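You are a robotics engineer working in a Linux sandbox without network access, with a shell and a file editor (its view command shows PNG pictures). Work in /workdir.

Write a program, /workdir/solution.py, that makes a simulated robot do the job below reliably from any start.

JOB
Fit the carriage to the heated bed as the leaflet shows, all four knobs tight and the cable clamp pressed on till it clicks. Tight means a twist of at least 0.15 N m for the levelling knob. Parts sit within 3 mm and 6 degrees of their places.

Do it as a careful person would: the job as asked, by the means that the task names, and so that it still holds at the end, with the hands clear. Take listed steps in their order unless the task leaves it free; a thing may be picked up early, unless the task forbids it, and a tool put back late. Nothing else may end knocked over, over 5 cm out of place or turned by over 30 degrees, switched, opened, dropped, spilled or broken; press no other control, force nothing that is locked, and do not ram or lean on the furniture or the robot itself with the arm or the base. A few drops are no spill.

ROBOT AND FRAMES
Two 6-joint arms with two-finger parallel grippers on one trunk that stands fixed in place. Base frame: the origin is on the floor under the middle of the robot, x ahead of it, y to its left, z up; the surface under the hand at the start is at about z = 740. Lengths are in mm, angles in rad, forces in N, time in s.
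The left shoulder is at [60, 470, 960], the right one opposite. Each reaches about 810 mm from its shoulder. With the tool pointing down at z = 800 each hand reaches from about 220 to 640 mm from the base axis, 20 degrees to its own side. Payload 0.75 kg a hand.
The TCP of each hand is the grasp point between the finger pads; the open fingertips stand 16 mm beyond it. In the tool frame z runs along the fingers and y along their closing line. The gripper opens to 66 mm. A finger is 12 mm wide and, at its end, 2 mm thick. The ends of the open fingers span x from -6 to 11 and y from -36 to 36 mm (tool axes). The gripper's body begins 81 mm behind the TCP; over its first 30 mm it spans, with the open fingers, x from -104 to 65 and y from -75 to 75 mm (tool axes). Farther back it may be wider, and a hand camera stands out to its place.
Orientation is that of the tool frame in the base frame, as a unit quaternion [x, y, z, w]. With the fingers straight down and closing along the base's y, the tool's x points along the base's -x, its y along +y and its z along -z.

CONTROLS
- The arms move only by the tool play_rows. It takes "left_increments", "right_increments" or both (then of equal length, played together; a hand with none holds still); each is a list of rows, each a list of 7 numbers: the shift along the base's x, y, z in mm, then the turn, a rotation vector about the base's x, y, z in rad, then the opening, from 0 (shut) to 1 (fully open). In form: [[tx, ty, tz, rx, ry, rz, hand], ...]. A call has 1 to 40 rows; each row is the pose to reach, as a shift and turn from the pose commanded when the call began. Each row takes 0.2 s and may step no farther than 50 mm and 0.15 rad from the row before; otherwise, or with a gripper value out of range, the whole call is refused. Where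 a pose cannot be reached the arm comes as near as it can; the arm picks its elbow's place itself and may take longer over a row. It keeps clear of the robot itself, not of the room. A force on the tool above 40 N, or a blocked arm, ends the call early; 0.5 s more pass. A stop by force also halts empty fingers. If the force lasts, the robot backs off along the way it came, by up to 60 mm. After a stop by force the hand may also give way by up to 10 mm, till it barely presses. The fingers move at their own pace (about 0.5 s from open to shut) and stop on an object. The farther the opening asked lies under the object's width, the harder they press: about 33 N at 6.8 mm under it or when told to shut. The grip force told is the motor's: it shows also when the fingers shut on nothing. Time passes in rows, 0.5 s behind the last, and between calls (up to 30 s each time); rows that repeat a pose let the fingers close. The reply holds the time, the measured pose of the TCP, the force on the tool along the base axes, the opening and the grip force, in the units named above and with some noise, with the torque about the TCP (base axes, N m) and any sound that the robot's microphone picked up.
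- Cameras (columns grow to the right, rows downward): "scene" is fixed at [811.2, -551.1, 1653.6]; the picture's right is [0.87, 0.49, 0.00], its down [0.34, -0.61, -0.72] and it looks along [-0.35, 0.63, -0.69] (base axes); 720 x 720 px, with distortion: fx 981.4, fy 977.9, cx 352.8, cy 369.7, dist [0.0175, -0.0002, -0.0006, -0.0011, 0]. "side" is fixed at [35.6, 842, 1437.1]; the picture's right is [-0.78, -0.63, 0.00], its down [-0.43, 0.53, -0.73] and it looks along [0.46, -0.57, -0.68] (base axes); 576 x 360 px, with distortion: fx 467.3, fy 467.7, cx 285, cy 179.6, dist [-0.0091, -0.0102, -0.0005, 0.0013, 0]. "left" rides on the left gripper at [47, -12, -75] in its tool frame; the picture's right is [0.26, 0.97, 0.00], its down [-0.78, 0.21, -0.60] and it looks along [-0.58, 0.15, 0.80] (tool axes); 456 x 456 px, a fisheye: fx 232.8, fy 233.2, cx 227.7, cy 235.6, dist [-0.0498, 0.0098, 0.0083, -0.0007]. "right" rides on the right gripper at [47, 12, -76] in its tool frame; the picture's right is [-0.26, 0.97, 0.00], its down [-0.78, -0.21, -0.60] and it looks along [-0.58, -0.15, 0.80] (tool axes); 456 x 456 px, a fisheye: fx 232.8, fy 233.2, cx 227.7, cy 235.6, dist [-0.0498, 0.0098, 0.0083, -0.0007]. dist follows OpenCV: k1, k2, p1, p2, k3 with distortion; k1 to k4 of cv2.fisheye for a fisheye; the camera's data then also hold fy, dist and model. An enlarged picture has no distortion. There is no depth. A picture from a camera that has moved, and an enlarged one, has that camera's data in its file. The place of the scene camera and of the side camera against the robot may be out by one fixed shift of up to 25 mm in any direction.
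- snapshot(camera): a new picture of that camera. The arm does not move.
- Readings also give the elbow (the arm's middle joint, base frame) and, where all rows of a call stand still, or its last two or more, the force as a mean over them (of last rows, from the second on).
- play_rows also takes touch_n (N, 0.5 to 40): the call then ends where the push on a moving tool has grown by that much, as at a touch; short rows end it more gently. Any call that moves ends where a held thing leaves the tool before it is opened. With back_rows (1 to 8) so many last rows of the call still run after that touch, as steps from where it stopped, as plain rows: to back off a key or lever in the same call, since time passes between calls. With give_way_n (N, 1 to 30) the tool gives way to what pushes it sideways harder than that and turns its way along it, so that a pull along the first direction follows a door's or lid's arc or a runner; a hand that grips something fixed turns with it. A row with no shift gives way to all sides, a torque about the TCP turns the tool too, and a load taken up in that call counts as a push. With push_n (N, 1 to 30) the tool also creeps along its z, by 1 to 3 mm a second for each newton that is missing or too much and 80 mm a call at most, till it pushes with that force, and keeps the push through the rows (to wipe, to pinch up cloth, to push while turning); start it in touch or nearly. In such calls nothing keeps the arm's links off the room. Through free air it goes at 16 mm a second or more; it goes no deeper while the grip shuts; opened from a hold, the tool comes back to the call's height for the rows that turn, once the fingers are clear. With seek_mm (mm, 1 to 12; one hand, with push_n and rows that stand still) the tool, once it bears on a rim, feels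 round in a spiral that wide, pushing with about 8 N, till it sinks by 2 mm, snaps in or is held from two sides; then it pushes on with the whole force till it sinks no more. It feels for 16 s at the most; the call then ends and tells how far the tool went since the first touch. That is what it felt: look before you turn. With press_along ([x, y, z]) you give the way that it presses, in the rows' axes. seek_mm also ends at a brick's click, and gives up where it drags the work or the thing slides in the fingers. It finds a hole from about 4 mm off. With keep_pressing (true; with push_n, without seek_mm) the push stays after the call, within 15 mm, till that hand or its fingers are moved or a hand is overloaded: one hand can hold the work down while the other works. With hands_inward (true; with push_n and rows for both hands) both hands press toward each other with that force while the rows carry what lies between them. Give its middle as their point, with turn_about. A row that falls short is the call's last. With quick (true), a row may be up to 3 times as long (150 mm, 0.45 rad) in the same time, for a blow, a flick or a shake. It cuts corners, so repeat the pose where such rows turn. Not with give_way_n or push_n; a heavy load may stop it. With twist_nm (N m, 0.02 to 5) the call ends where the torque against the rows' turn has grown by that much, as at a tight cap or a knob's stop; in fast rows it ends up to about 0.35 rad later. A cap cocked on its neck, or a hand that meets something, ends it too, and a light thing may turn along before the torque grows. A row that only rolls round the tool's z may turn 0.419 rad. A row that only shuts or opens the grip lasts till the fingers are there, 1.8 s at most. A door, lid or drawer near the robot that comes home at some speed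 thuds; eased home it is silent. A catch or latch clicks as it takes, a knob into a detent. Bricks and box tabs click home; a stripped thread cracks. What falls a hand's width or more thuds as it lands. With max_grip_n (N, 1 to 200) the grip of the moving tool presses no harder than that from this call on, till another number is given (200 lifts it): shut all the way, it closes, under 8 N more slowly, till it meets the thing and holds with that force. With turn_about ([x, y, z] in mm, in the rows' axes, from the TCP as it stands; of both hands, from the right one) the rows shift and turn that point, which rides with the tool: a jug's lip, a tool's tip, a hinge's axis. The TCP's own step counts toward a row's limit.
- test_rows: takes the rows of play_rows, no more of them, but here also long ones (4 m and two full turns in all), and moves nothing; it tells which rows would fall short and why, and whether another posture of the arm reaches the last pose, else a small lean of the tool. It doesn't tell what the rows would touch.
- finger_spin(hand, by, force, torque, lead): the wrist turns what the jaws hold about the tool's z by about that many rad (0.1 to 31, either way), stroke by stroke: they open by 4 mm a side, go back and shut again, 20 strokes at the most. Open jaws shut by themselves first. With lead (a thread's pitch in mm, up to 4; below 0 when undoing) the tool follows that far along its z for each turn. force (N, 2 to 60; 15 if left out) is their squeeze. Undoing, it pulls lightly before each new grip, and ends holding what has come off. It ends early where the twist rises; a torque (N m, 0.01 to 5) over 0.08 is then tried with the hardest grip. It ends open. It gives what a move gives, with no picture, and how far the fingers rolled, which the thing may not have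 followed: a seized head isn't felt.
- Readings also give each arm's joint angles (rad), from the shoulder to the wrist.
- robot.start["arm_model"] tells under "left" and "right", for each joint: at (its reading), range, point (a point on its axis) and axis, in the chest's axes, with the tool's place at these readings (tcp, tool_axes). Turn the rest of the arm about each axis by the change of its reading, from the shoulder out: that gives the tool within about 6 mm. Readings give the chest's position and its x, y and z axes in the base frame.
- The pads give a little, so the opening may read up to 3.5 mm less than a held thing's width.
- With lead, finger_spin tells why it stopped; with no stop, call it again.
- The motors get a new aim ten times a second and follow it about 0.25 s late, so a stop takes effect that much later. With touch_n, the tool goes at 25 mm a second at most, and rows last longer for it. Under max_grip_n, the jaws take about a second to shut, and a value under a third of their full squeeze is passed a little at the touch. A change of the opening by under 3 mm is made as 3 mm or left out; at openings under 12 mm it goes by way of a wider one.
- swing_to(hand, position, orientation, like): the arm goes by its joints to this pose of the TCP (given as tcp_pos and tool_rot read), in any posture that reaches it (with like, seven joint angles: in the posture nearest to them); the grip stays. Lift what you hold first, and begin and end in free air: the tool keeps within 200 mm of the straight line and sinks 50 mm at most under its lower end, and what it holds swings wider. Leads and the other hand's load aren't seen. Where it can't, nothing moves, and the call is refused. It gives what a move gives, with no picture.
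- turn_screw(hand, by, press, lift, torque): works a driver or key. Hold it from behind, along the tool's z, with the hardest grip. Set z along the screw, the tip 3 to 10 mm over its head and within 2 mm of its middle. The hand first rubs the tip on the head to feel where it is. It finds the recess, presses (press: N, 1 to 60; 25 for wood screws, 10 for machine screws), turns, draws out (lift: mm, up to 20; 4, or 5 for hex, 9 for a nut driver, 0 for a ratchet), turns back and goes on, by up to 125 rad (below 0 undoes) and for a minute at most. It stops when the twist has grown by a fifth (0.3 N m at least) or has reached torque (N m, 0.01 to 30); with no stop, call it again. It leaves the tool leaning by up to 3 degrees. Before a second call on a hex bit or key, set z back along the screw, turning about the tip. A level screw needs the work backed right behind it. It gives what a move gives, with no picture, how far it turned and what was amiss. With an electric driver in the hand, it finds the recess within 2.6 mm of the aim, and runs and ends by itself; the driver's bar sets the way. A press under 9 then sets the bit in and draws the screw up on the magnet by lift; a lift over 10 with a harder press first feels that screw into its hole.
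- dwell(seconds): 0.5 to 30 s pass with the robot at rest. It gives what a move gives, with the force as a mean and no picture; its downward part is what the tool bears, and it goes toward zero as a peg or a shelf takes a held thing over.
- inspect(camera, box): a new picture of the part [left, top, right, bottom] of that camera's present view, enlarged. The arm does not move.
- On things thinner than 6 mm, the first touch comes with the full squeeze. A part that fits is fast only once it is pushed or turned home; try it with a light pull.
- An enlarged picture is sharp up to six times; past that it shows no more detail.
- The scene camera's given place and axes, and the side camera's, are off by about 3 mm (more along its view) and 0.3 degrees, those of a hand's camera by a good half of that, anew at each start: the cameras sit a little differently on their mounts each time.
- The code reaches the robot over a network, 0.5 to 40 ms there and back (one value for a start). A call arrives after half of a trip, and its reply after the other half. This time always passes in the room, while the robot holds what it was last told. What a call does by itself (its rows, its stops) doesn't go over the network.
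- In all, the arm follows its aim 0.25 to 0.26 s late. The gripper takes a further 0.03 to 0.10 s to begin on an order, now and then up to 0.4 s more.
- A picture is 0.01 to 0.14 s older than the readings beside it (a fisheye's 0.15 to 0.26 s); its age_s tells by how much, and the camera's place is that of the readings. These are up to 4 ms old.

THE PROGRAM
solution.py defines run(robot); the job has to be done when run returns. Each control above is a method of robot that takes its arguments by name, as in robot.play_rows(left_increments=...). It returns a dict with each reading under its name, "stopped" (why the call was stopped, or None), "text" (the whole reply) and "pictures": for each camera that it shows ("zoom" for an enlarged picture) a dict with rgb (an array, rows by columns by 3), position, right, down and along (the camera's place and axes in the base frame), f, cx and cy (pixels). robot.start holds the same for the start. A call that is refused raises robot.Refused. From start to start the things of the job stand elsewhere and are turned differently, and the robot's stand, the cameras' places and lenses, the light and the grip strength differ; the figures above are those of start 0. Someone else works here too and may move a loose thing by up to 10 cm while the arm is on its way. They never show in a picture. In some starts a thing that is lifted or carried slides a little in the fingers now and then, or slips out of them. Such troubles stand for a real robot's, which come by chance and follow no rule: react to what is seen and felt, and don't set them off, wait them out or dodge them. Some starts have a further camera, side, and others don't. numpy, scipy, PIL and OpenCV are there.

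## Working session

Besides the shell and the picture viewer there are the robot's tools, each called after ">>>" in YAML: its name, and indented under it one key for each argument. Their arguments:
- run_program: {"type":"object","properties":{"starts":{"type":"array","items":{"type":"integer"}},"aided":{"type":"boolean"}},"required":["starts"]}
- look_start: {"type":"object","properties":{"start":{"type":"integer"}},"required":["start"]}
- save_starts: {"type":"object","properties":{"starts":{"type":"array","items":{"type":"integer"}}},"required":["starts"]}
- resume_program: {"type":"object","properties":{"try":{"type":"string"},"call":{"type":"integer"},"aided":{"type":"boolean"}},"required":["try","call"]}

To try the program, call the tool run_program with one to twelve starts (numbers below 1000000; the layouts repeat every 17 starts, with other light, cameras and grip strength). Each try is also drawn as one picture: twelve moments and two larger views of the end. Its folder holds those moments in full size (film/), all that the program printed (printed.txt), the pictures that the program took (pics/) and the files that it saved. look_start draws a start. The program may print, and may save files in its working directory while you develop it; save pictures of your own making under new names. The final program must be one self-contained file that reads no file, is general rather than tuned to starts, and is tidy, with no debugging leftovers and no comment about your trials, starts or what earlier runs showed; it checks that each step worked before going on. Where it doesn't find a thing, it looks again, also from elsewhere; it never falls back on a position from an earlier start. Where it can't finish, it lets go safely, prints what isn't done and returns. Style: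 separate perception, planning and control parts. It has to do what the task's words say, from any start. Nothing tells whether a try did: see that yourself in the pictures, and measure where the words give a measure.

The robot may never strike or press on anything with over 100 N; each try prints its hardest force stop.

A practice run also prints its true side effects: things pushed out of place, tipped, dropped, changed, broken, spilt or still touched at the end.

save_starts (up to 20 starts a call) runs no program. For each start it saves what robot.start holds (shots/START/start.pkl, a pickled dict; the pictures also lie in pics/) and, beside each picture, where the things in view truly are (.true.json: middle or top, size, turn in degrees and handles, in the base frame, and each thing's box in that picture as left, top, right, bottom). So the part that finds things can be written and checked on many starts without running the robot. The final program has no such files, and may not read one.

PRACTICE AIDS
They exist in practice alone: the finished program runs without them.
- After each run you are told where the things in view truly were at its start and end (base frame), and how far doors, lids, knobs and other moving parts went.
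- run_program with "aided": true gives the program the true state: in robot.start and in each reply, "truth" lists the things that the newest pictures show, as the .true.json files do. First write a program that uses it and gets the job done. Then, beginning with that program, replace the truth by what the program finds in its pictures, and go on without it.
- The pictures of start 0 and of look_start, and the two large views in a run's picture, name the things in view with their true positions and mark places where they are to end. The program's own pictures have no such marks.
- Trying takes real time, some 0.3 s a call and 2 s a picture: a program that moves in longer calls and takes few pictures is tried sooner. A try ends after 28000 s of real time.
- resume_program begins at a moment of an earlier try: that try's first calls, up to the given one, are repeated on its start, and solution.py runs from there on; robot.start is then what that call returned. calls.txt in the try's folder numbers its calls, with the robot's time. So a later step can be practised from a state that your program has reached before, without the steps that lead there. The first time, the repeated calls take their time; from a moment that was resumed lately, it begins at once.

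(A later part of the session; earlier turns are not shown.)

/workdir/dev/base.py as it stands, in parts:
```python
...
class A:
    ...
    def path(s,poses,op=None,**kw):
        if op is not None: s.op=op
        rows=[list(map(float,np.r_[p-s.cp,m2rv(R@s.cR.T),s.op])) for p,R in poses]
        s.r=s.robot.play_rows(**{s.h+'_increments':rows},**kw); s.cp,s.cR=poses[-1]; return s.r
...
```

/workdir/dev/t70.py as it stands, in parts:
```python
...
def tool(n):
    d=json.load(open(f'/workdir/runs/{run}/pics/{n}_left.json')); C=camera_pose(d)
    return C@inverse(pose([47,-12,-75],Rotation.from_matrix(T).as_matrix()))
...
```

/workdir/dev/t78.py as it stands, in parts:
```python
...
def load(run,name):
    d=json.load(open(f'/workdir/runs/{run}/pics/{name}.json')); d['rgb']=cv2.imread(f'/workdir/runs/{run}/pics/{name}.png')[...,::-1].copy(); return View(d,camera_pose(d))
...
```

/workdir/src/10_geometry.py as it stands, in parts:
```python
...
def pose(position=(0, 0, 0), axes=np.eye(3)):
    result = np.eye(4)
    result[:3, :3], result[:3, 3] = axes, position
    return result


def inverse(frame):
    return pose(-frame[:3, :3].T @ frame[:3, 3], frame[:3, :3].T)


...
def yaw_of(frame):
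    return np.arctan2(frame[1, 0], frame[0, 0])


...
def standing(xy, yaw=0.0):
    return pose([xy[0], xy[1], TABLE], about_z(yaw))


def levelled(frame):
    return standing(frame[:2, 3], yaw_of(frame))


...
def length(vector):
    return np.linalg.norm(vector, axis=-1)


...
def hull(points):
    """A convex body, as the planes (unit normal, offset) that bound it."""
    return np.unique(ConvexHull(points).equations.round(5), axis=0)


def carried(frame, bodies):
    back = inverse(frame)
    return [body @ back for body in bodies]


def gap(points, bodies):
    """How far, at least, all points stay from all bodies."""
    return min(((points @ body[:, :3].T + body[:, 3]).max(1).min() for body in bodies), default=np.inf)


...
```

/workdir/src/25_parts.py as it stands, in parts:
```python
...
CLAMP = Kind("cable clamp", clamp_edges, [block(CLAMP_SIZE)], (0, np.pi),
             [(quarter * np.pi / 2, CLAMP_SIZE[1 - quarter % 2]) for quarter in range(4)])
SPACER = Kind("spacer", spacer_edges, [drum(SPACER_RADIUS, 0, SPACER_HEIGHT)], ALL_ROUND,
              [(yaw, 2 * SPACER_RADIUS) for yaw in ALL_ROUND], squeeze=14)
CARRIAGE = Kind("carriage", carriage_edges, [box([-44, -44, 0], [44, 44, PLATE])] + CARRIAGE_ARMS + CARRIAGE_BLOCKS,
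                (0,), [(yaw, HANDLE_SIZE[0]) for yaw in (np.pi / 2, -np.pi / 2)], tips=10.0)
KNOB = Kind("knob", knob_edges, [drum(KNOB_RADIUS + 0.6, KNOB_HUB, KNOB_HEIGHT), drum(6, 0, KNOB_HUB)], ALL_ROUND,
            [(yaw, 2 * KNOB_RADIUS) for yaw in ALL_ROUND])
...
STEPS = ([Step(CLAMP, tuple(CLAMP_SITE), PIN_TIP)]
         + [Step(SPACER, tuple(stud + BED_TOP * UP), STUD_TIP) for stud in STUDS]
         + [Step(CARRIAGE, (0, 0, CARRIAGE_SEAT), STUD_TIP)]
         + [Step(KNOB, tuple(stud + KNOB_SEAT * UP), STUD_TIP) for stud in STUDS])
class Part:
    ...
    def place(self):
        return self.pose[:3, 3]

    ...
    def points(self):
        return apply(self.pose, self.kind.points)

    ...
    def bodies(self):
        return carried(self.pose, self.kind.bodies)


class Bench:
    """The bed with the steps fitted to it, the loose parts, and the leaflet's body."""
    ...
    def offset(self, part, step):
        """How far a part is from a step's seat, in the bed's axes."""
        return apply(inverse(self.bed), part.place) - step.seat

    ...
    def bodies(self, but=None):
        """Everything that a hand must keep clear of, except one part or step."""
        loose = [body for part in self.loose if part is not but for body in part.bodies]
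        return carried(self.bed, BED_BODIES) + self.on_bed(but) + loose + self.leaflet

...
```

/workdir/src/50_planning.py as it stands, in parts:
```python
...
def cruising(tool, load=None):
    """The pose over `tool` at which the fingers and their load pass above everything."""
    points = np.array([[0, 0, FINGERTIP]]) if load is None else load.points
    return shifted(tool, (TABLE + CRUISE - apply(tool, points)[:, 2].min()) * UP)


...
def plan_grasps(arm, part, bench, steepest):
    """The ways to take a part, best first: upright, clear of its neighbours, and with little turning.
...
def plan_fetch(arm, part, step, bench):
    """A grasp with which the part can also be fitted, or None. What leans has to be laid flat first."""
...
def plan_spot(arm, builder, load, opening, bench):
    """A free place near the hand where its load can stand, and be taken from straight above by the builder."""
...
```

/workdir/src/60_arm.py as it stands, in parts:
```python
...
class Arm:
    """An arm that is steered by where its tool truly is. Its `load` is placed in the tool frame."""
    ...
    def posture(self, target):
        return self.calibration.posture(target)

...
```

View /workdir/v/a.png

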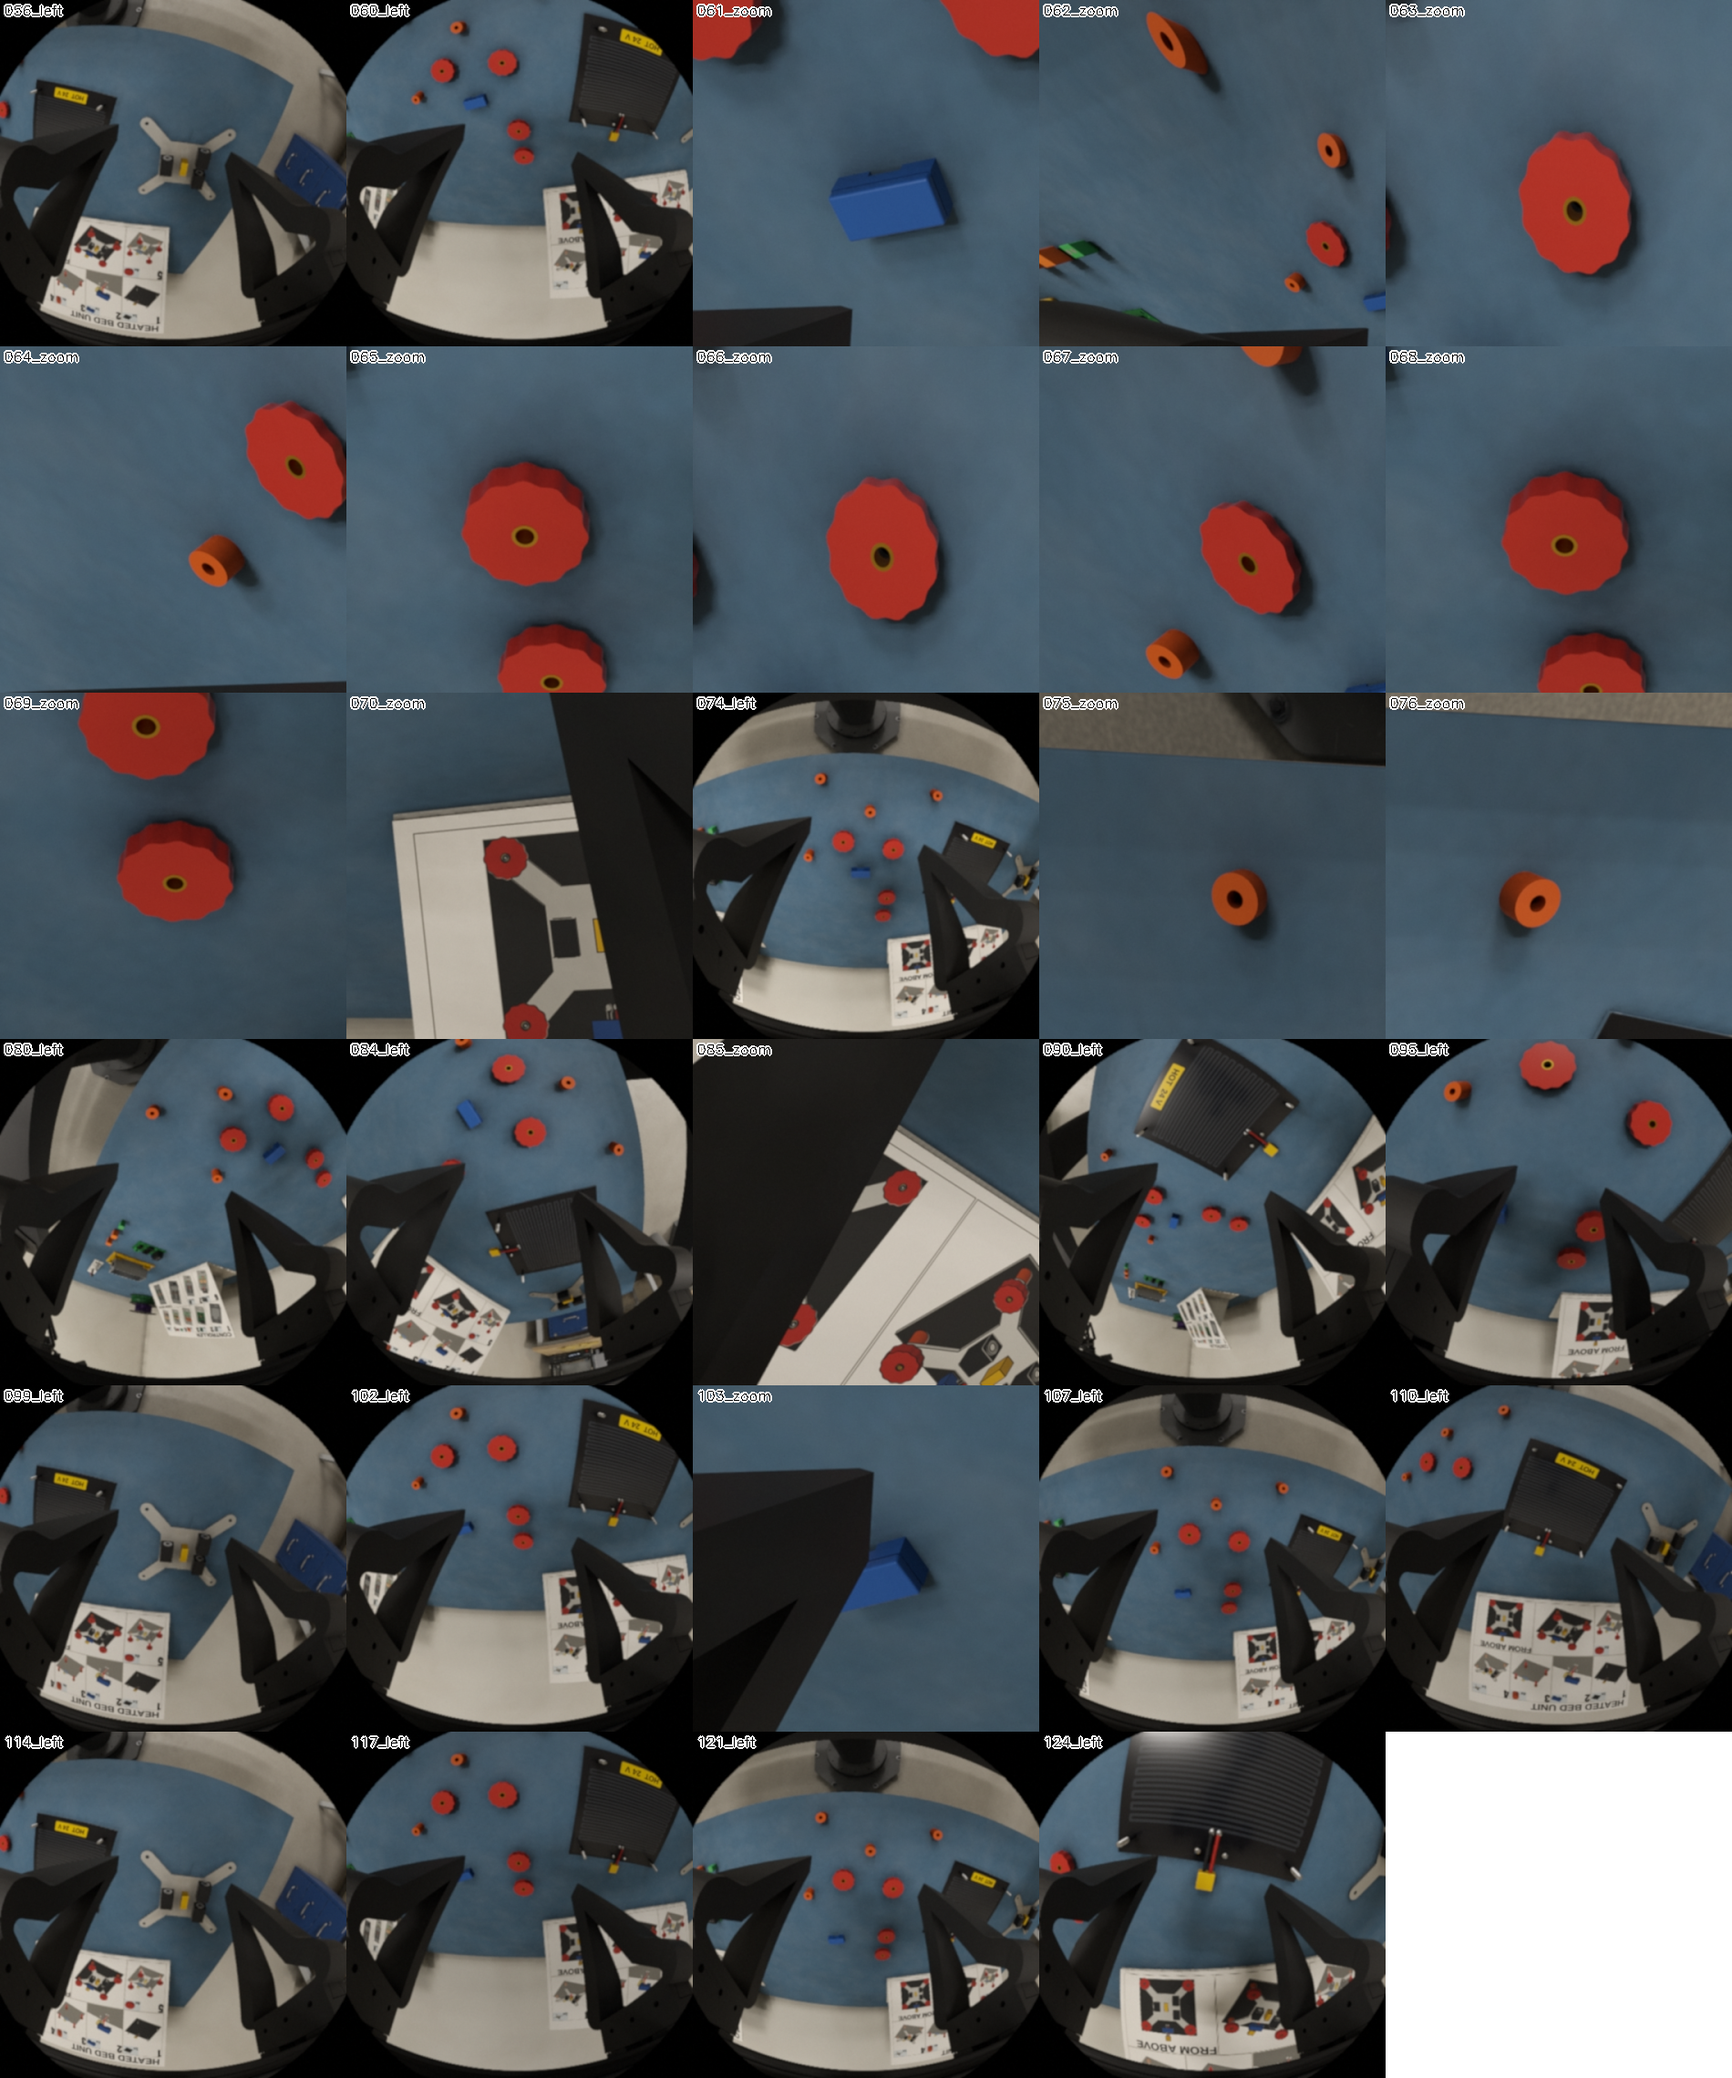

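```bash
cd /workdir && cat src/40_kinematics.py; sed -n 1,177p src/10_geometry.py; cat dev/load.py dev/base.py | head -60
```

```text
# =============================================================================
# Planning: the arm's joints and their calibration
# =============================================================================

JOINTS = [0, 1, 3, 4, 5, 6]
LIMIT_MARGINS = np.array([0.1, 0.1, 0.4, 1.6, 0.1, 0.15])
LEVER = np.array([1.0, 1.0, 1.0, 200.0, 200.0, 200.0])


class Chain:
    """One arm's six joints, as the robot describes them."""

    def __init__(self, model, chest):
        axes = np.array(model["axis"])[JOINTS] @ chest[:3, :3].T
        self.axes = axes / length(axes)[:, None]
        self.points = apply(chest, np.array(model["point"])[JOINTS])
        self.home = np.array(model["at"])[JOINTS]
        self.limits = np.array(model["range"])[JOINTS]
        self.shoulder = self.points[1]
        self.tool = chest @ pose(model["tcp"], Rotation.from_matrix(np.array(model["tool_axes"]).T).as_matrix())

    def links(self, joints):
        """How each link has moved from the described posture."""
        links = [np.eye(4)]
        for axis, point, angle in zip(self.axes, self.points, joints - self.home):
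            turn = rotation(axis * angle)
            links.append(links[-1] @ pose(point - turn @ point, turn))
        return np.array(links[1:])

    def forward(self, joints):
        return self.links(joints)[-1] @ self.tool

    def reach(self, joints):
        return length(self.forward(joints)[:2, 3] - self.shoulder[:2])

    def slopes(self, joints):
        """The tool's pose, and its shift and turn by each joint."""
        links = self.links(joints)
        tool = links[-1] @ self.tool
        axes = np.einsum("nij,nj->ni", links[:, :3, :3], self.axes)
        points = np.einsum("nij,nj->ni", links[:, :3, :3], self.points) + links[:, :3, 3]
        return tool, np.c_[np.cross(axes, tool[:3, 3] - points), axes].T

    def solve(self, target, joints):
        """The joints that come nearest to `target`, starting from `joints`."""
        for _ in range(25):
            tool, slopes = self.slopes(joints)
            error, slopes = difference(target, tool) * LEVER, slopes * LEVER[:, None]
            if np.abs(error).max() < 0.003:
                break
            step = np.linalg.solve(slopes.T @ slopes + 4 * np.eye(6), slopes.T @ error)
            joints = joints + step * min(1.0, 0.5 / np.abs(step).max())
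        return joints

    def posture(self, target):
        """Joints for `target`, elbow up and well inside their limits, or None."""
        wrist = target[:3, 3] - target[:3, 2] * length(self.tool[:3, 3] - self.points[4]) - self.shoulder
        if length(wrist) > length(self.points[2] - self.shoulder) + length(self.points[4] - self.points[2]):
            return None
        seed = np.array([np.arctan2(wrist[1], wrist[0]) * self.axes[0, 2], 0.5, 1.2, 0.0, 1.2, 0.0])
        tool, slopes = self.slopes(seed)
        seed[5] = difference(target, tool)[3:] @ slopes[3:, 5]
        joints = self.solve(target, seed)
        joints[5] = wrapped(joints[5])
        inside = np.minimum(joints - self.limits[:, 0], self.limits[:, 1] - joints) > LIMIT_MARGINS
        return joints if inside.all() and length(difference(target, self.forward(joints)) * LEVER) < 0.1 else None


Sight = namedtuple("Sight", "joints placed spread")


def whitener(sight):
    """Weights for the error of a pose in the camera frame, allowing for the arm's own play."""
    swing = np.eye(6)
    swing[:3, 3:] = np.cross(np.eye(3), sight.placed[:3, 3]).T
    play = swing @ np.diag([0.5] * 3 + [0.0025] * 3) ** 2 @ swing.T
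    return np.linalg.inv(np.linalg.cholesky(sight.spread + play))


class Calibration:
    """What the motors do not tell: the joints' zero errors, the camera's seat, and how the two arms' frames differ."""

    SPREADS = np.array([0.012] * 3 + [0.04] * 3 + [1.5] * 3 + [0.003] * 3)

    def __init__(self, chain, mount):
        self.chain, self.given_mount = chain, mount
        self.errors = np.zeros(12)
        self.base = np.eye(4)

    @property
    def offsets(self):
        return self.errors[:6]

    @property
    def mount(self):
        return moved(self.given_mount, self.errors[6:])

    def tool(self, joints):
        return self.base @ self.chain.forward(joints + self.offsets)

    def camera(self, joints):
        return self.tool(joints) @ self.mount

    def posture(self, target):
        joints = self.chain.posture(inverse(self.base) @ target)
        return None if joints is None else joints - self.offsets

    def solve(self, target, joints):
        return self.chain.solve(inverse(self.base) @ target, joints + self.offsets) - self.offsets

    def adjust(self, sights, bed):
        """Fit the errors to sights of the bed, which lies flat near `bed`. Returns its pose and the sights' misfits."""
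        weights = [whitener(sight) for sight in sights]
        spreads = np.r_[self.SPREADS, 30, 30, 1.0, 0.15]

        def lying(values):
            return moved(levelled(bed), np.r_[values[12:15], 0, 0, values[15]])

        def misfits(scaled):
            self.errors = (scaled * spreads)[:12]
            flat = lying(scaled * spreads)
            return np.array([weight @ difference(sight.placed, inverse(self.camera(sight.joints)) @ flat)
                             for sight, weight in zip(sights, weights)])

        start = np.r_[self.errors, np.zeros(4)] / spreads
        best = least_squares(lambda scaled: np.r_[misfits(scaled).ravel(), scaled], start,
                             loss="soft_l1", f_scale=2.0).x
        return lying(best * spreads), length(misfits(best))


"""Fit the carriage to the heated bed, in the leaflet's order.

The left hand builds: cable clamp, four spacers, carriage, four knobs. What it
cannot take from straight above is first brought nearer, by either hand. Every
part is set down by sight: the hand's camera measures the bed and the held part
in the same picture. Lengths are in mm, angles in rad, poses are 4 x 4 matrices.
"""
import copy
from collections import namedtuple

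import cv2
import numpy as np
from scipy.optimize import least_squares
from scipy.spatial import ConvexHull
from scipy.spatial.transform import Rotation

# =============================================================================
# Geometry
# =============================================================================

TABLE = 740.0
UP = np.array([0.0, 0.0, 1.0])
TOOL_DOWN = np.diag([-1.0, 1.0, -1.0])
FINGERTIP = 16.0
FULL_OPENING = 66.0
LEANING = 0.035

# The parts' own frames have their origin in the middle of the underside. On the
# bed, y points at the cable; the carriage goes on with its axes along the bed's.
BED_HALF, BED_TOP = 90.0, 3.0
STUD_TIP = 36.0
STUDS = [np.array([72.0 * x, 72.0 * y, 0.0]) for x, y in ((1, 1), (-1, -1), (-1, 1), (1, -1))]
PIN_TIP = 11.0
LABEL_SITE = np.array([0.0, -72.7, BED_TOP])
CLAMP_SITE = np.array([0.0, 78.0, BED_TOP])
CLAMP_SIZE, CLAMP_SEAM = np.array([36.0, 16.0, 14.0]), 9.2
SPACER_RADIUS, SPACER_HEIGHT = 8.0, 18.0
KNOB_RADIUS, KNOB_HUB, KNOB_HEIGHT = 18.5, 5.0, 14.0
PLATE = 4.0
HANDLE_SIZE = np.array([10.0, 26.0, 24.0])
BEARINGS = [(-31.0, 22.0), (-31.0, -22.0), (31.0, 0.0)]
BEARING_SIZE = np.array([20.0, 32.0, 25.0])
CARRIAGE_SEAT = BED_TOP + SPACER_HEIGHT
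KNOB_SEAT = CARRIAGE_SEAT + PLATE


def rotation(vector):
    return cv2.Rodrigues(np.asarray(vector, float))[0]


def rotation_vector(matrix):
    return Rotation.from_matrix(matrix).as_rotvec()


def about_z(angle):
    return rotation(angle * UP)


def pose(position=(0, 0, 0), axes=np.eye(3)):
    result = np.eye(4)
    result[:3, :3], result[:3, 3] = axes, position
    return result


def inverse(frame):
    return pose(-frame[:3, :3].T @ frame[:3, 3], frame[:3, :3].T)


def apply(frame, points):
    return np.asarray(points, float) @ frame[:3, :3].T + frame[:3, 3]


def shifted(frame, shift):
    return pose(frame[:3, 3] + shift, frame[:3, :3])


def difference(to, start):
    """Shift and rotation vector, in the parent's axes, from one pose to another."""
    return np.r_[to[:3, 3] - start[:3, 3], rotation_vector(to[:3, :3] @ start[:3, :3].T)]


def moved(frame, step):
    return pose(frame[:3, 3] + step[:3], rotation(step[3:]) @ frame[:3, :3])


def yaw_of(frame):
    return np.arctan2(frame[1, 0], frame[0, 0])


def lean_of(frame):
    return np.arccos(np.clip(frame[2, 2], -1, 1))


def standing(xy, yaw=0.0):
    return pose([xy[0], xy[1], TABLE], about_z(yaw))


def levelled(frame):
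    return standing(frame[:2, 3], yaw_of(frame))


def hand(position, yaw=0.0, tilt=0.0):
    """A tool pose. At yaw 0 the camera is on the robot's side, and tilt swings the fingers away from it."""
    return pose(position, about_z(yaw) @ rotation([0, -tilt, 0]) @ TOOL_DOWN)


def wrapped(angle, period=2 * np.pi):
    return (angle + period / 2) % period - period / 2


def length(vector):
    return np.linalg.norm(vector, axis=-1)


def box(low, high):
    return np.array([[x, y, z] for x in (low[0], high[0]) for y in (low[1], high[1]) for z in (low[2], high[2])], float)


def block(size, low=0.0, xy=(0, 0)):
    return box([*(xy - size[:2] / 2), low], [*(xy + size[:2] / 2), size[2]])


def drum(radius, low, high):
    angles = np.arange(12) * np.pi / 6
    return np.array([[radius * np.cos(angle), radius * np.sin(angle), z] for angle in angles for z in (low, high)])


def hull(points):
    """A convex body, as the planes (unit normal, offset) that bound it."""
    return np.unique(ConvexHull(points).equations.round(5), axis=0)


def carried(frame, bodies):
    back = inverse(frame)
    return [body @ back for body in bodies]


def gap(points, bodies):
    """How far, at least, all points stay from all bodies."""
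    return min(((points @ body[:, :3].T + body[:, 3]).max(1).min() for body in bodies), default=np.inf)


def unhidden(points, eye, bodies, margin=1.0):
    """Which points are seen from `eye` past the bodies, grown by `margin`."""
    free = np.ones(len(points), bool)
    for body in bodies:
        here = body[:, :3] @ eye + body[:, 3] - margin
        rise = (points - eye) @ body[:, :3].T + 1e-9
        crossing = -here / rise
        free &= np.where(rise < 0, crossing, 0).max(1) >= np.where(rise > 0, np.minimum(crossing, 1), 1).min(1)
    return free


def finger_outlines(opening, levels):
    """Each finger's cross-sections at these levels of the tool frame, with a small margin."""
    def size(tip, middle, root):
        return np.interp(levels, [-70, -30, FINGERTIP], [root, middle, tip])

    fronts, backs, insides, outsides = size(-7, -8, -10), size(12, 25, 26), size(0, 0, 0), size(4, 29, 36)
    return [np.vstack([np.c_[x, side * (opening / 2 + y), levels]
                       for x in (fronts, (fronts + backs) / 2, backs) for y in (insides, outsides)])
            for side in (1, -1)]


def finger_bodies(opening):
    return [hull(outline) for outline in finger_outlines(opening, np.array([FINGERTIP, -30, -70]))]


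# The underside of the gripper's body and the corners of its camera, in the tool frame.
PALM = np.array([[x, y, -81] for x in np.linspace(-104, 65, 12) for y in np.linspace(-75, 75, 11)]
                + [[x, y, z] for x, z in ((66, -60), (78, -80)) for y in np.linspace(-40, 40, 9)], float)


def hand_points(opening):
    return np.vstack(finger_outlines(opening, np.arange(FINGERTIP, -70, -3.0)) + [PALM])


import glob,pickle,sys,os
sys.path.insert(0,'/workdir/dev')
for f in sorted(glob.glob('/workdir/src/*.py'))+['/workdir/dev/hooks_vis.py']: exec(compile(open(f).read(),f,'exec'))
from plot import *
np.set_printoptions(precision=2,suppress=True,linewidth=200)
import numpy as np, time, pickle, cv2
from scipy.spatial.transform import Rotation as Rot
np.set_printoptions(precision=2,suppress=True,linewidth=200)
DOWN=np.diag([-1.,1,-1])
def rv2m(v): return cv2.Rodrigues(np.asarray(v,float))[0]
def m2rv(R): return Rot.from_matrix(R).as_rotvec()
def rz(a): return rv2m([0,0,a])
J=[0,1,3,4,5,6]
class Kin:
    def __init__(s,m,chest=(0,0,960.)):
        s.q0=np.array(m['at'])[J]; s.pt=np.array(m['point'])[J]+chest; s.ax=np.array(m['axis'])[J]; s.ax/=np.linalg.norm(s.ax,axis=1)[:,None]
        s.p0=np.array(m['tcp'])+chest; s.R0=Rot.from_matrix(np.array(m['tool_axes']).T).as_matrix(); s.lim=np.array(m['range'])[J]
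    def fk(s,q,jac=False):
        R=np.eye(3); t=np.zeros(3); A=[];P=[]
        for i in range(6):
            A.append(R@s.ax[i]); P.append(R@s.pt[i]+t)
            Ri=rv2m(s.ax[i]*(q[i]-s.q0[i])); t=t+R@(s.pt[i]-Ri@s.pt[i]); R=R@Ri
        p=R@s.p0+t; R=R@s.R0
        if jac:
            A=np.array(A);P=np.array(P); return p,R,np.vstack([np.cross(A,p-P).T,A.T]),A,P
        return p,R
    def ik(s,p,R,q):
        q=np.array(q,float)
        for i in range(40):
            p1,R1,Jm,_,_=s.fk(q,True); e=np.r_[p-p1,m2rv(R@R1.T)*200]; Jm[3:]*=200
            d=np.linalg.solve(Jm.T@Jm+1e-1*np.eye(6),Jm.T@e); q+=d*min(1,0.3/(np.abs(d).max()+1e-12))
            if np.abs(e).max()<1e-3: break
        return q
class Rec:
    def __init__(s,robot):
        s.robot=robot; s.start=robot.start; s.Refused=robot.Refused; s.log=[('start',{},robot.start)]
    def __getattr__(s,n):
        def f(**k):
            r=getattr(s.robot,n)(**k); s.log.append((n,k,r)); return r
        return f
    def save(s): pickle.dump(s.log,open('log.pkl','wb'))
class A:
    def __init__(s,robot,h):
        s.robot=robot;s.h=h;s.r=robot.start;s.k=Kin(robot.start['arm_model'][h]);s.cp,s.cR=s.pose();s.op=1.
    def pose(s): return np.array(s.r[s.h+'_tcp_pos']),Rot.from_quat(s.r[s.h+'_tool_rot']).as_matrix()
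    def q(s):
        q=np.array(s.r[s.h+'_joint angles'])[J]
        p,R=s.pose(); p1,R1,Jm,_,_=s.k.fk(q,True)
        M=np.vstack([Jm[:3]/.05,Jm[3:]/6e-4,np.eye(6)/3e-4]); b=np.r_[(p-p1)/.05,m2rv(R@R1.T)/6e-4,np.zeros(6)]
        return q+np.linalg.lstsq(M,b,rcond=None)[0]
    def path(s,poses,op=None,**kw):
        if op is not None: s.op=op
        rows=[list(map(float,np.r_[p-s.cp,m2rv(R@s.cR.T),s.op])) for p,R in poses]
        s.r=s.robot.play_rows(**{s.h+'_increments':rows},**kw); s.cp,s.cR=poses[-1]; return s.r
    def cmd(s,p,R,op=None,step=40,hold=0,**kw):
        d=np.array(p)-s.cp; rv=m2rv(R@s.cR.T)
        n=int(max(1,np.ceil(np.linalg.norm(d)/step),np.ceil(np.linalg.norm(rv)/0.13)))
        P=[(s.cp+d*k/n,rv2m(rv*k/n)@s.cR) for k in range(1,n+1)]
        return s.path(P+[P[-1]]*hold,op,**kw)
class Cam:
```

```bash
cd /workdir && cat > dev/t90.py <<'E'
import sys; sys.path.insert(0,'/workdir/dev')
from load import *
class R: start=pickle.load(open('/workdir/shots/16/start.pkl','rb'))
arms=[Arm(R,'left'),Arm(R,'right')]
c=arms[0].chain
print('shoulder',c.shoulder,arms[1].chain.shoulder,'links',length(c.points[2]-c.shoulder),length(c.points[4]-c.points[2]),length(c.tool[:3,3]-c.points[4])); print(c.limits)
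bench=Bench(); bench.bed=standing([0,1000])
print('true pose')
for yaw in range(-180,0,10):
    part=Part(CLAMP,standing([560,3],np.radians(yaw+90)+np.pi/2))
    part=Part(CLAMP,standing([560,3],np.radians(yaw)))
    print(yaw,[[ '%.2f'%g.tilt for g in plan_grasps(a,part,bench,0.7)[::2]] for a in arms])
for kind,yaw in ((CLAMP,-90),(CLAMP,-70),(SPACER,0),(KNOB,0)):
    print(kind.name,yaw)
    for y in range(-180,200,45):
        row=[]
        for x in range(520,720,20):
            part=Part(kind,standing([x,y],np.radians(yaw)))
            t=[g.tilt for a in arms for g in plan_grasps(a,part,bench,0.7)]
            row.append('%.2f'%min(t) if t else ' -- ')
        print('%5d'%y,' '.join(row),flush=True)
E
time python3 dev/t90.py
```

```text
shoulder [ 60.  470.  960.1] [  60.  -470.   960.1] links 305.91376235795593 299.97023185642934 199.81171136847806
[[-3.05  3.05]
 [-1.82  1.22]
 [ 0.03  3.11]
 [-3.05  3.05]
 [-1.83  2.2 ]
 [-3.05  3.05]]
true pose
-180 [[], []]
-170 [[], []]
-160 [[], []]
-150 [['0.65'], ['0.65']]
-140 [['0.60'], ['0.60']]
-130 [['0.60'], ['0.60']]
-120 [['0.60'], ['0.65']]
-110 [['0.70'], []]
-100 [[], []]
-90 [[], []]
-80 [[], []]
-70 [[], []]
-60 [['0.65'], ['0.65']]
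-50 [['0.60'], ['0.60']]
-40 [['0.60'], ['0.60']]
-30 [['0.60'], ['0.65']]
-20 [['0.70'], []]
-10 [[], []]
cable clamp -90
 -180 0.00 0.00 0.00 0.10 0.20 0.30 0.40 0.55 0.70  -- 
 -135 0.00 0.05 0.15 0.25 0.35 0.45 0.60  --   --   -- 
  -90 0.10 0.20 0.30 0.45 0.60  --   --   --   --   -- 
  -45 0.35 0.45 0.60  --   --   --   --   --   --   -- 
    0  --   --   --   --   --   --   --   --   --   -- 
   45 0.35 0.45 0.60  --   --   --   --   --   --   -- 
   90 0.10 0.20 0.30 0.45 0.60  --   --   --   --   -- 
  135 0.00 0.05 0.15 0.25 0.35 0.45 0.60  --   --   -- 
  180 0.00 0.00 0.00 0.10 0.20 0.30 0.40 0.55 0.70  -- 
cable clamp -70
 -180 0.00 0.00 0.00 0.10 0.15 0.25 0.35 0.45 0.60  -- 
 -135 0.00 0.05 0.10 0.20 0.30 0.40 0.50 0.60  --   -- 
  -90 0.10 0.20 0.25 0.35 0.45 0.55 0.70  --   --   -- 
  -45 0.25 0.35 0.45 0.55 0.65  --   --   --   --   -- 
    0 0.45 0.60 0.70  --   --   --   --   --   --   -- 
   45 0.25 0.35 0.50 0.65  --   --   --   --   --   -- 
   90 0.10 0.20 0.30 0.40 0.60  --   --   --   --   -- 
  135 0.00 0.05 0.15 0.25 0.40 0.55  --   --   --   -- 
  180 0.00 0.00 0.00 0.10 0.25 0.40 0.60  --   --   -- 
spacer 0
 -180 0.00 0.00 0.00 0.10 0.15 0.25 0.35 0.45 0.60  -- 
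 -135 0.00 0.05 0.10 0.20 0.30 0.40 0.50 0.60  --   -- 
  -90 0.10 0.15 0.25 0.35 0.45 0.55 0.65  --   --   -- 
  -45 0.25 0.30 0.40 0.50 0.60  --   --   --   --   -- 
    0 0.40 0.50 0.60  --   --   --   --   --   --   -- 
   45 0.25 0.30 0.40 0.50 0.60  --   --   --   --   -- 
   90 0.10 0.15 0.25 0.35 0.45 0.55 0.65  --   --   -- 
  135 0.00 0.05 0.10 0.20 0.30 0.40 0.50 0.60  --   -- 
  180 0.00 0.00 0.00 0.10 0.15 0.25 0.35 0.45 0.60  -- 
knob 0
 -180 0.00 0.00 0.00 0.10 0.15 0.25 0.35 0.45 0.60  -- 
 -135 0.00 0.05 0.10 0.20 0.30 0.40 0.50 0.60  --   -- 
  -90 0.10 0.15 0.25 0.35 0.45 0.55 0.65  --   --   -- 
  -45 0.25 0.30 0.40 0.50 0.60  --   --   --   --   -- 
    0 0.40 0.50 0.60  --   --   --   --   --   --   -- 
   45 0.25 0.30 0.40 0.50 0.60  --   --   --   --   -- 
   90 0.10 0.15 0.25 0.35 0.45 0.55 0.65  --   --   -- 
  135 0.00 0.05 0.10 0.20 0.30 0.40 0.50 0.60  --   -- 
  180 0.00 0.00 0.00 0.10 0.15 0.25 0.35 0.45 0.60  -- 
real	0m22.868s
user	0m22.895s
sys	0m0.078s
```

```bash
cd /workdir && nproc && cat > dev/t91.py <<'E'
# Monte Carlo: one small part is moved by 4-10 cm; does the planner get at every part in turn?
import sys; sys.path.insert(0,'/workdir/dev')
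import os; os.environ['OMP_NUM_THREADS']=os.environ['OPENBLAS_NUM_THREADS']='1'
from load import *
import json, multiprocessing as mp
class R: start=pickle.load(open('/workdir/shots/16/start.pkl','rb'))
L,Rr=Arm(R,'left'),Arm(R,'right')
NAMES={'cable clamp':CLAMP,'silicone spacer':SPACER,'levelling knob':KNOB,'bed carriage':CARRIAGE}
def layout(n):
    things={}
    for f in glob.glob(f'/workdir/shots/{n}/pics/*.true.json'):
        for t in json.load(open(f))['things']: things[(t['name'],*t['centre'])]=t
    b=Bench()
    for t in things.values():
        yaw=np.radians(t['yaw']); P=standing(t['centre'],yaw)
        if t['name']=='heated bed': b.bed=P@pose([0,-13,0])
        elif t['name'] in NAMES: b.loose.append(Part(NAMES[t['name']],P))
        elif t['name']=='leaflet' and t['centre'][1]>-100:
            wedge=hull([[x,y,z] for x,z in ((0,0),(135,265),(200,0)) for y in (-215,215)])
            b.leaflet=carried(standing(t['centre'],yaw+np.pi/2)@pose([-97,0,0]),[wedge])
    return b
def retrieval(arm,part,b):
    if 'plan_retrieval' in globals(): return plan_retrieval(arm,part,b)
    return next(iter(plan_grasps(arm,part,b,0.7)),None)
def trial(seed):
    rng=np.random.default_rng(seed); b=layout(seed%17)
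    kind=[CLAMP,CLAMP,SPACER,KNOB,KNOB][rng.integers(5)]; part=rng.choice(b.spares(kind)); home=part.pose
    for _ in range(200):
        a,r=rng.uniform(0,2*np.pi),rng.uniform(40,100)
        part.pose=standing(home[:2,3]+r*np.array([np.cos(a),np.sin(a)]),yaw_of(home)+rng.uniform(-.3,.3))
        far=length(np.array([part.place[0]-60,470-abs(part.place[1])]))
        if far<715 and part.place[0]>255 and gap(part.points,b.bodies(but=part))>5: break
    info=(seed,kind.name,part.place[:2].round(),round(np.degrees(yaw_of(part.pose))),round(far)); worst=0
    for step in STEPS:
        if step.kind is CARRIAGE: b.loose=[p for p in b.loose if p.kind is not CARRIAGE]; b.fitted.append(step); continue
        for _ in range(4):
            spares=sorted(b.spares(step.kind),key=lambda p:length(b.offset(p,step)))
            p=next((p for p in spares if plan_fetch(L,p,step,b)),None)
            if p: b.loose.remove(p); b.fitted.append(step); break
            for p in spares[:None if 'plan_retrieval' in globals() else 1]:
                gs={a:retrieval(a,p,b) for a in (L,Rr)}; ts={a:g[3]+.15*(a is Rr) for a,g in gs.items() if g}
                if ts: break
            else: return info,'neither hand: %s %s'%(p.kind.name,p.place[:2].round()),worst
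            a=min(ts,key=ts.get); g=gs[a]; b.loose.remove(p); worst=max(worst,g[3])
            keep=a.joints; a.joints=a.posture(cruising(g.tool)) if a.posture(cruising(g.tool)) is not None else a.posture(g.tool)
            spot=plan_spot(a,L,Part(p.kind,inverse(g.tool)@p.pose),g.opening,b); a.joints=keep
            if spot is None: return info,'no spot '+p.kind.name,worst
            b.loose.append(Part(p.kind,levelled(spot)))
        else: return info,'loops '+step.kind.name,worst
    return info,None,worst
if __name__=='__main__':
    b=layout(0); print(b.bed[:2,3],len(b.loose),[len(layout(n).loose) for n in range(17)])
    N=int(sys.argv[1]); bad=0; W=[]
    with mp.Pool() as pool:
        for info,why,w in pool.imap_unordered(trial,range(N)):
            W.append(w)
            if why: bad+=1; print(*info,why,flush=True)
    print('failed',bad,'of',N,'worst strain',np.histogram(W,[0,.3,.5,.6,.71,.81,1,1.3])[0])
E
time timeout 560 python3 dev/t91.py 68
```

```text
2
[490.03 302.91] 10 [10, 10, 10, 10, 10, 10, 10, 10, 10, 10, 10, 10, 10, 10, 10, 10, 10]
41 knob [499. -19.] -76 629 neither hand: cable clamp [542. -39.]
failed 1 of 68 worst strain [34 14 13  7  0  0  0]
real	0m59.377s
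user	1m56.227s
sys	0m0.095s
```

```bash
cd /workdir && time timeout 570 python3 dev/t91.py 500
```

```text
[490.03 302.91] 10 [10, 10, 10, 10, 10, 10, 10, 10, 10, 10, 10, 10, 10, 10, 10, 10, 10]
41 knob [499. -19.] -76 629 neither hand: cable clamp [542. -39.]
120 cable clamp [598. -23.] -99 699 neither hand: cable clamp [598. -23.]
179 knob [653.  79.] -123 710 neither hand: knob [653.  79.]
183 knob [598.   5.] -51 711 neither hand: knob [598.   5.]
186 cable clamp [541. -15.] -95 663 neither hand: cable clamp [541. -15.]
189 cable clamp [597.   6.] -112 709 neither hand: cable clamp [597.   6.]
195 cable clamp [598. -29.] -70 696 neither hand: cable clamp [598. -29.]
219 cable clamp [548.  58.] -128 639 neither hand: cable clamp [548.  58.]
256 spacer [526. -32.] -110 640 neither hand: cable clamp [546. -42.]
316 cable clamp [607.  14.] -105 712 neither hand: cable clamp [607.  14.]
317 cable clamp [619.  47.] -114 702 neither hand: cable clamp [619.  47.]
321 cable clamp [592. -68.] -104 667 neither hand: cable clamp [592. -68.]
338 spacer [500. -32.] -93 621 neither hand: cable clamp [534. -30.]
339 cable clamp [556.   0.] -75 683 neither hand: cable clamp [556.   0.]
384 cable clamp [591. -37.] -94 685 neither hand: cable clamp [591. -37.]
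426 cable clamp [571.  -3.] -109 692 neither hand: cable clamp [571.  -3.]
440 cable clamp [591.  -5.] -101 706 neither hand: cable clamp [591.  -5.]
450 cable clamp [612. -47.] -75 696 neither hand: cable clamp [612. -47.]
486 cable clamp [556. -21.] -97 669 neither hand: cable clamp [556. -21.]
failed 19 of 500 worst strain [236 130  92  42   0   0   0]
real	7m0.104s
user	13m52.065s
sys	0m0.349s
```

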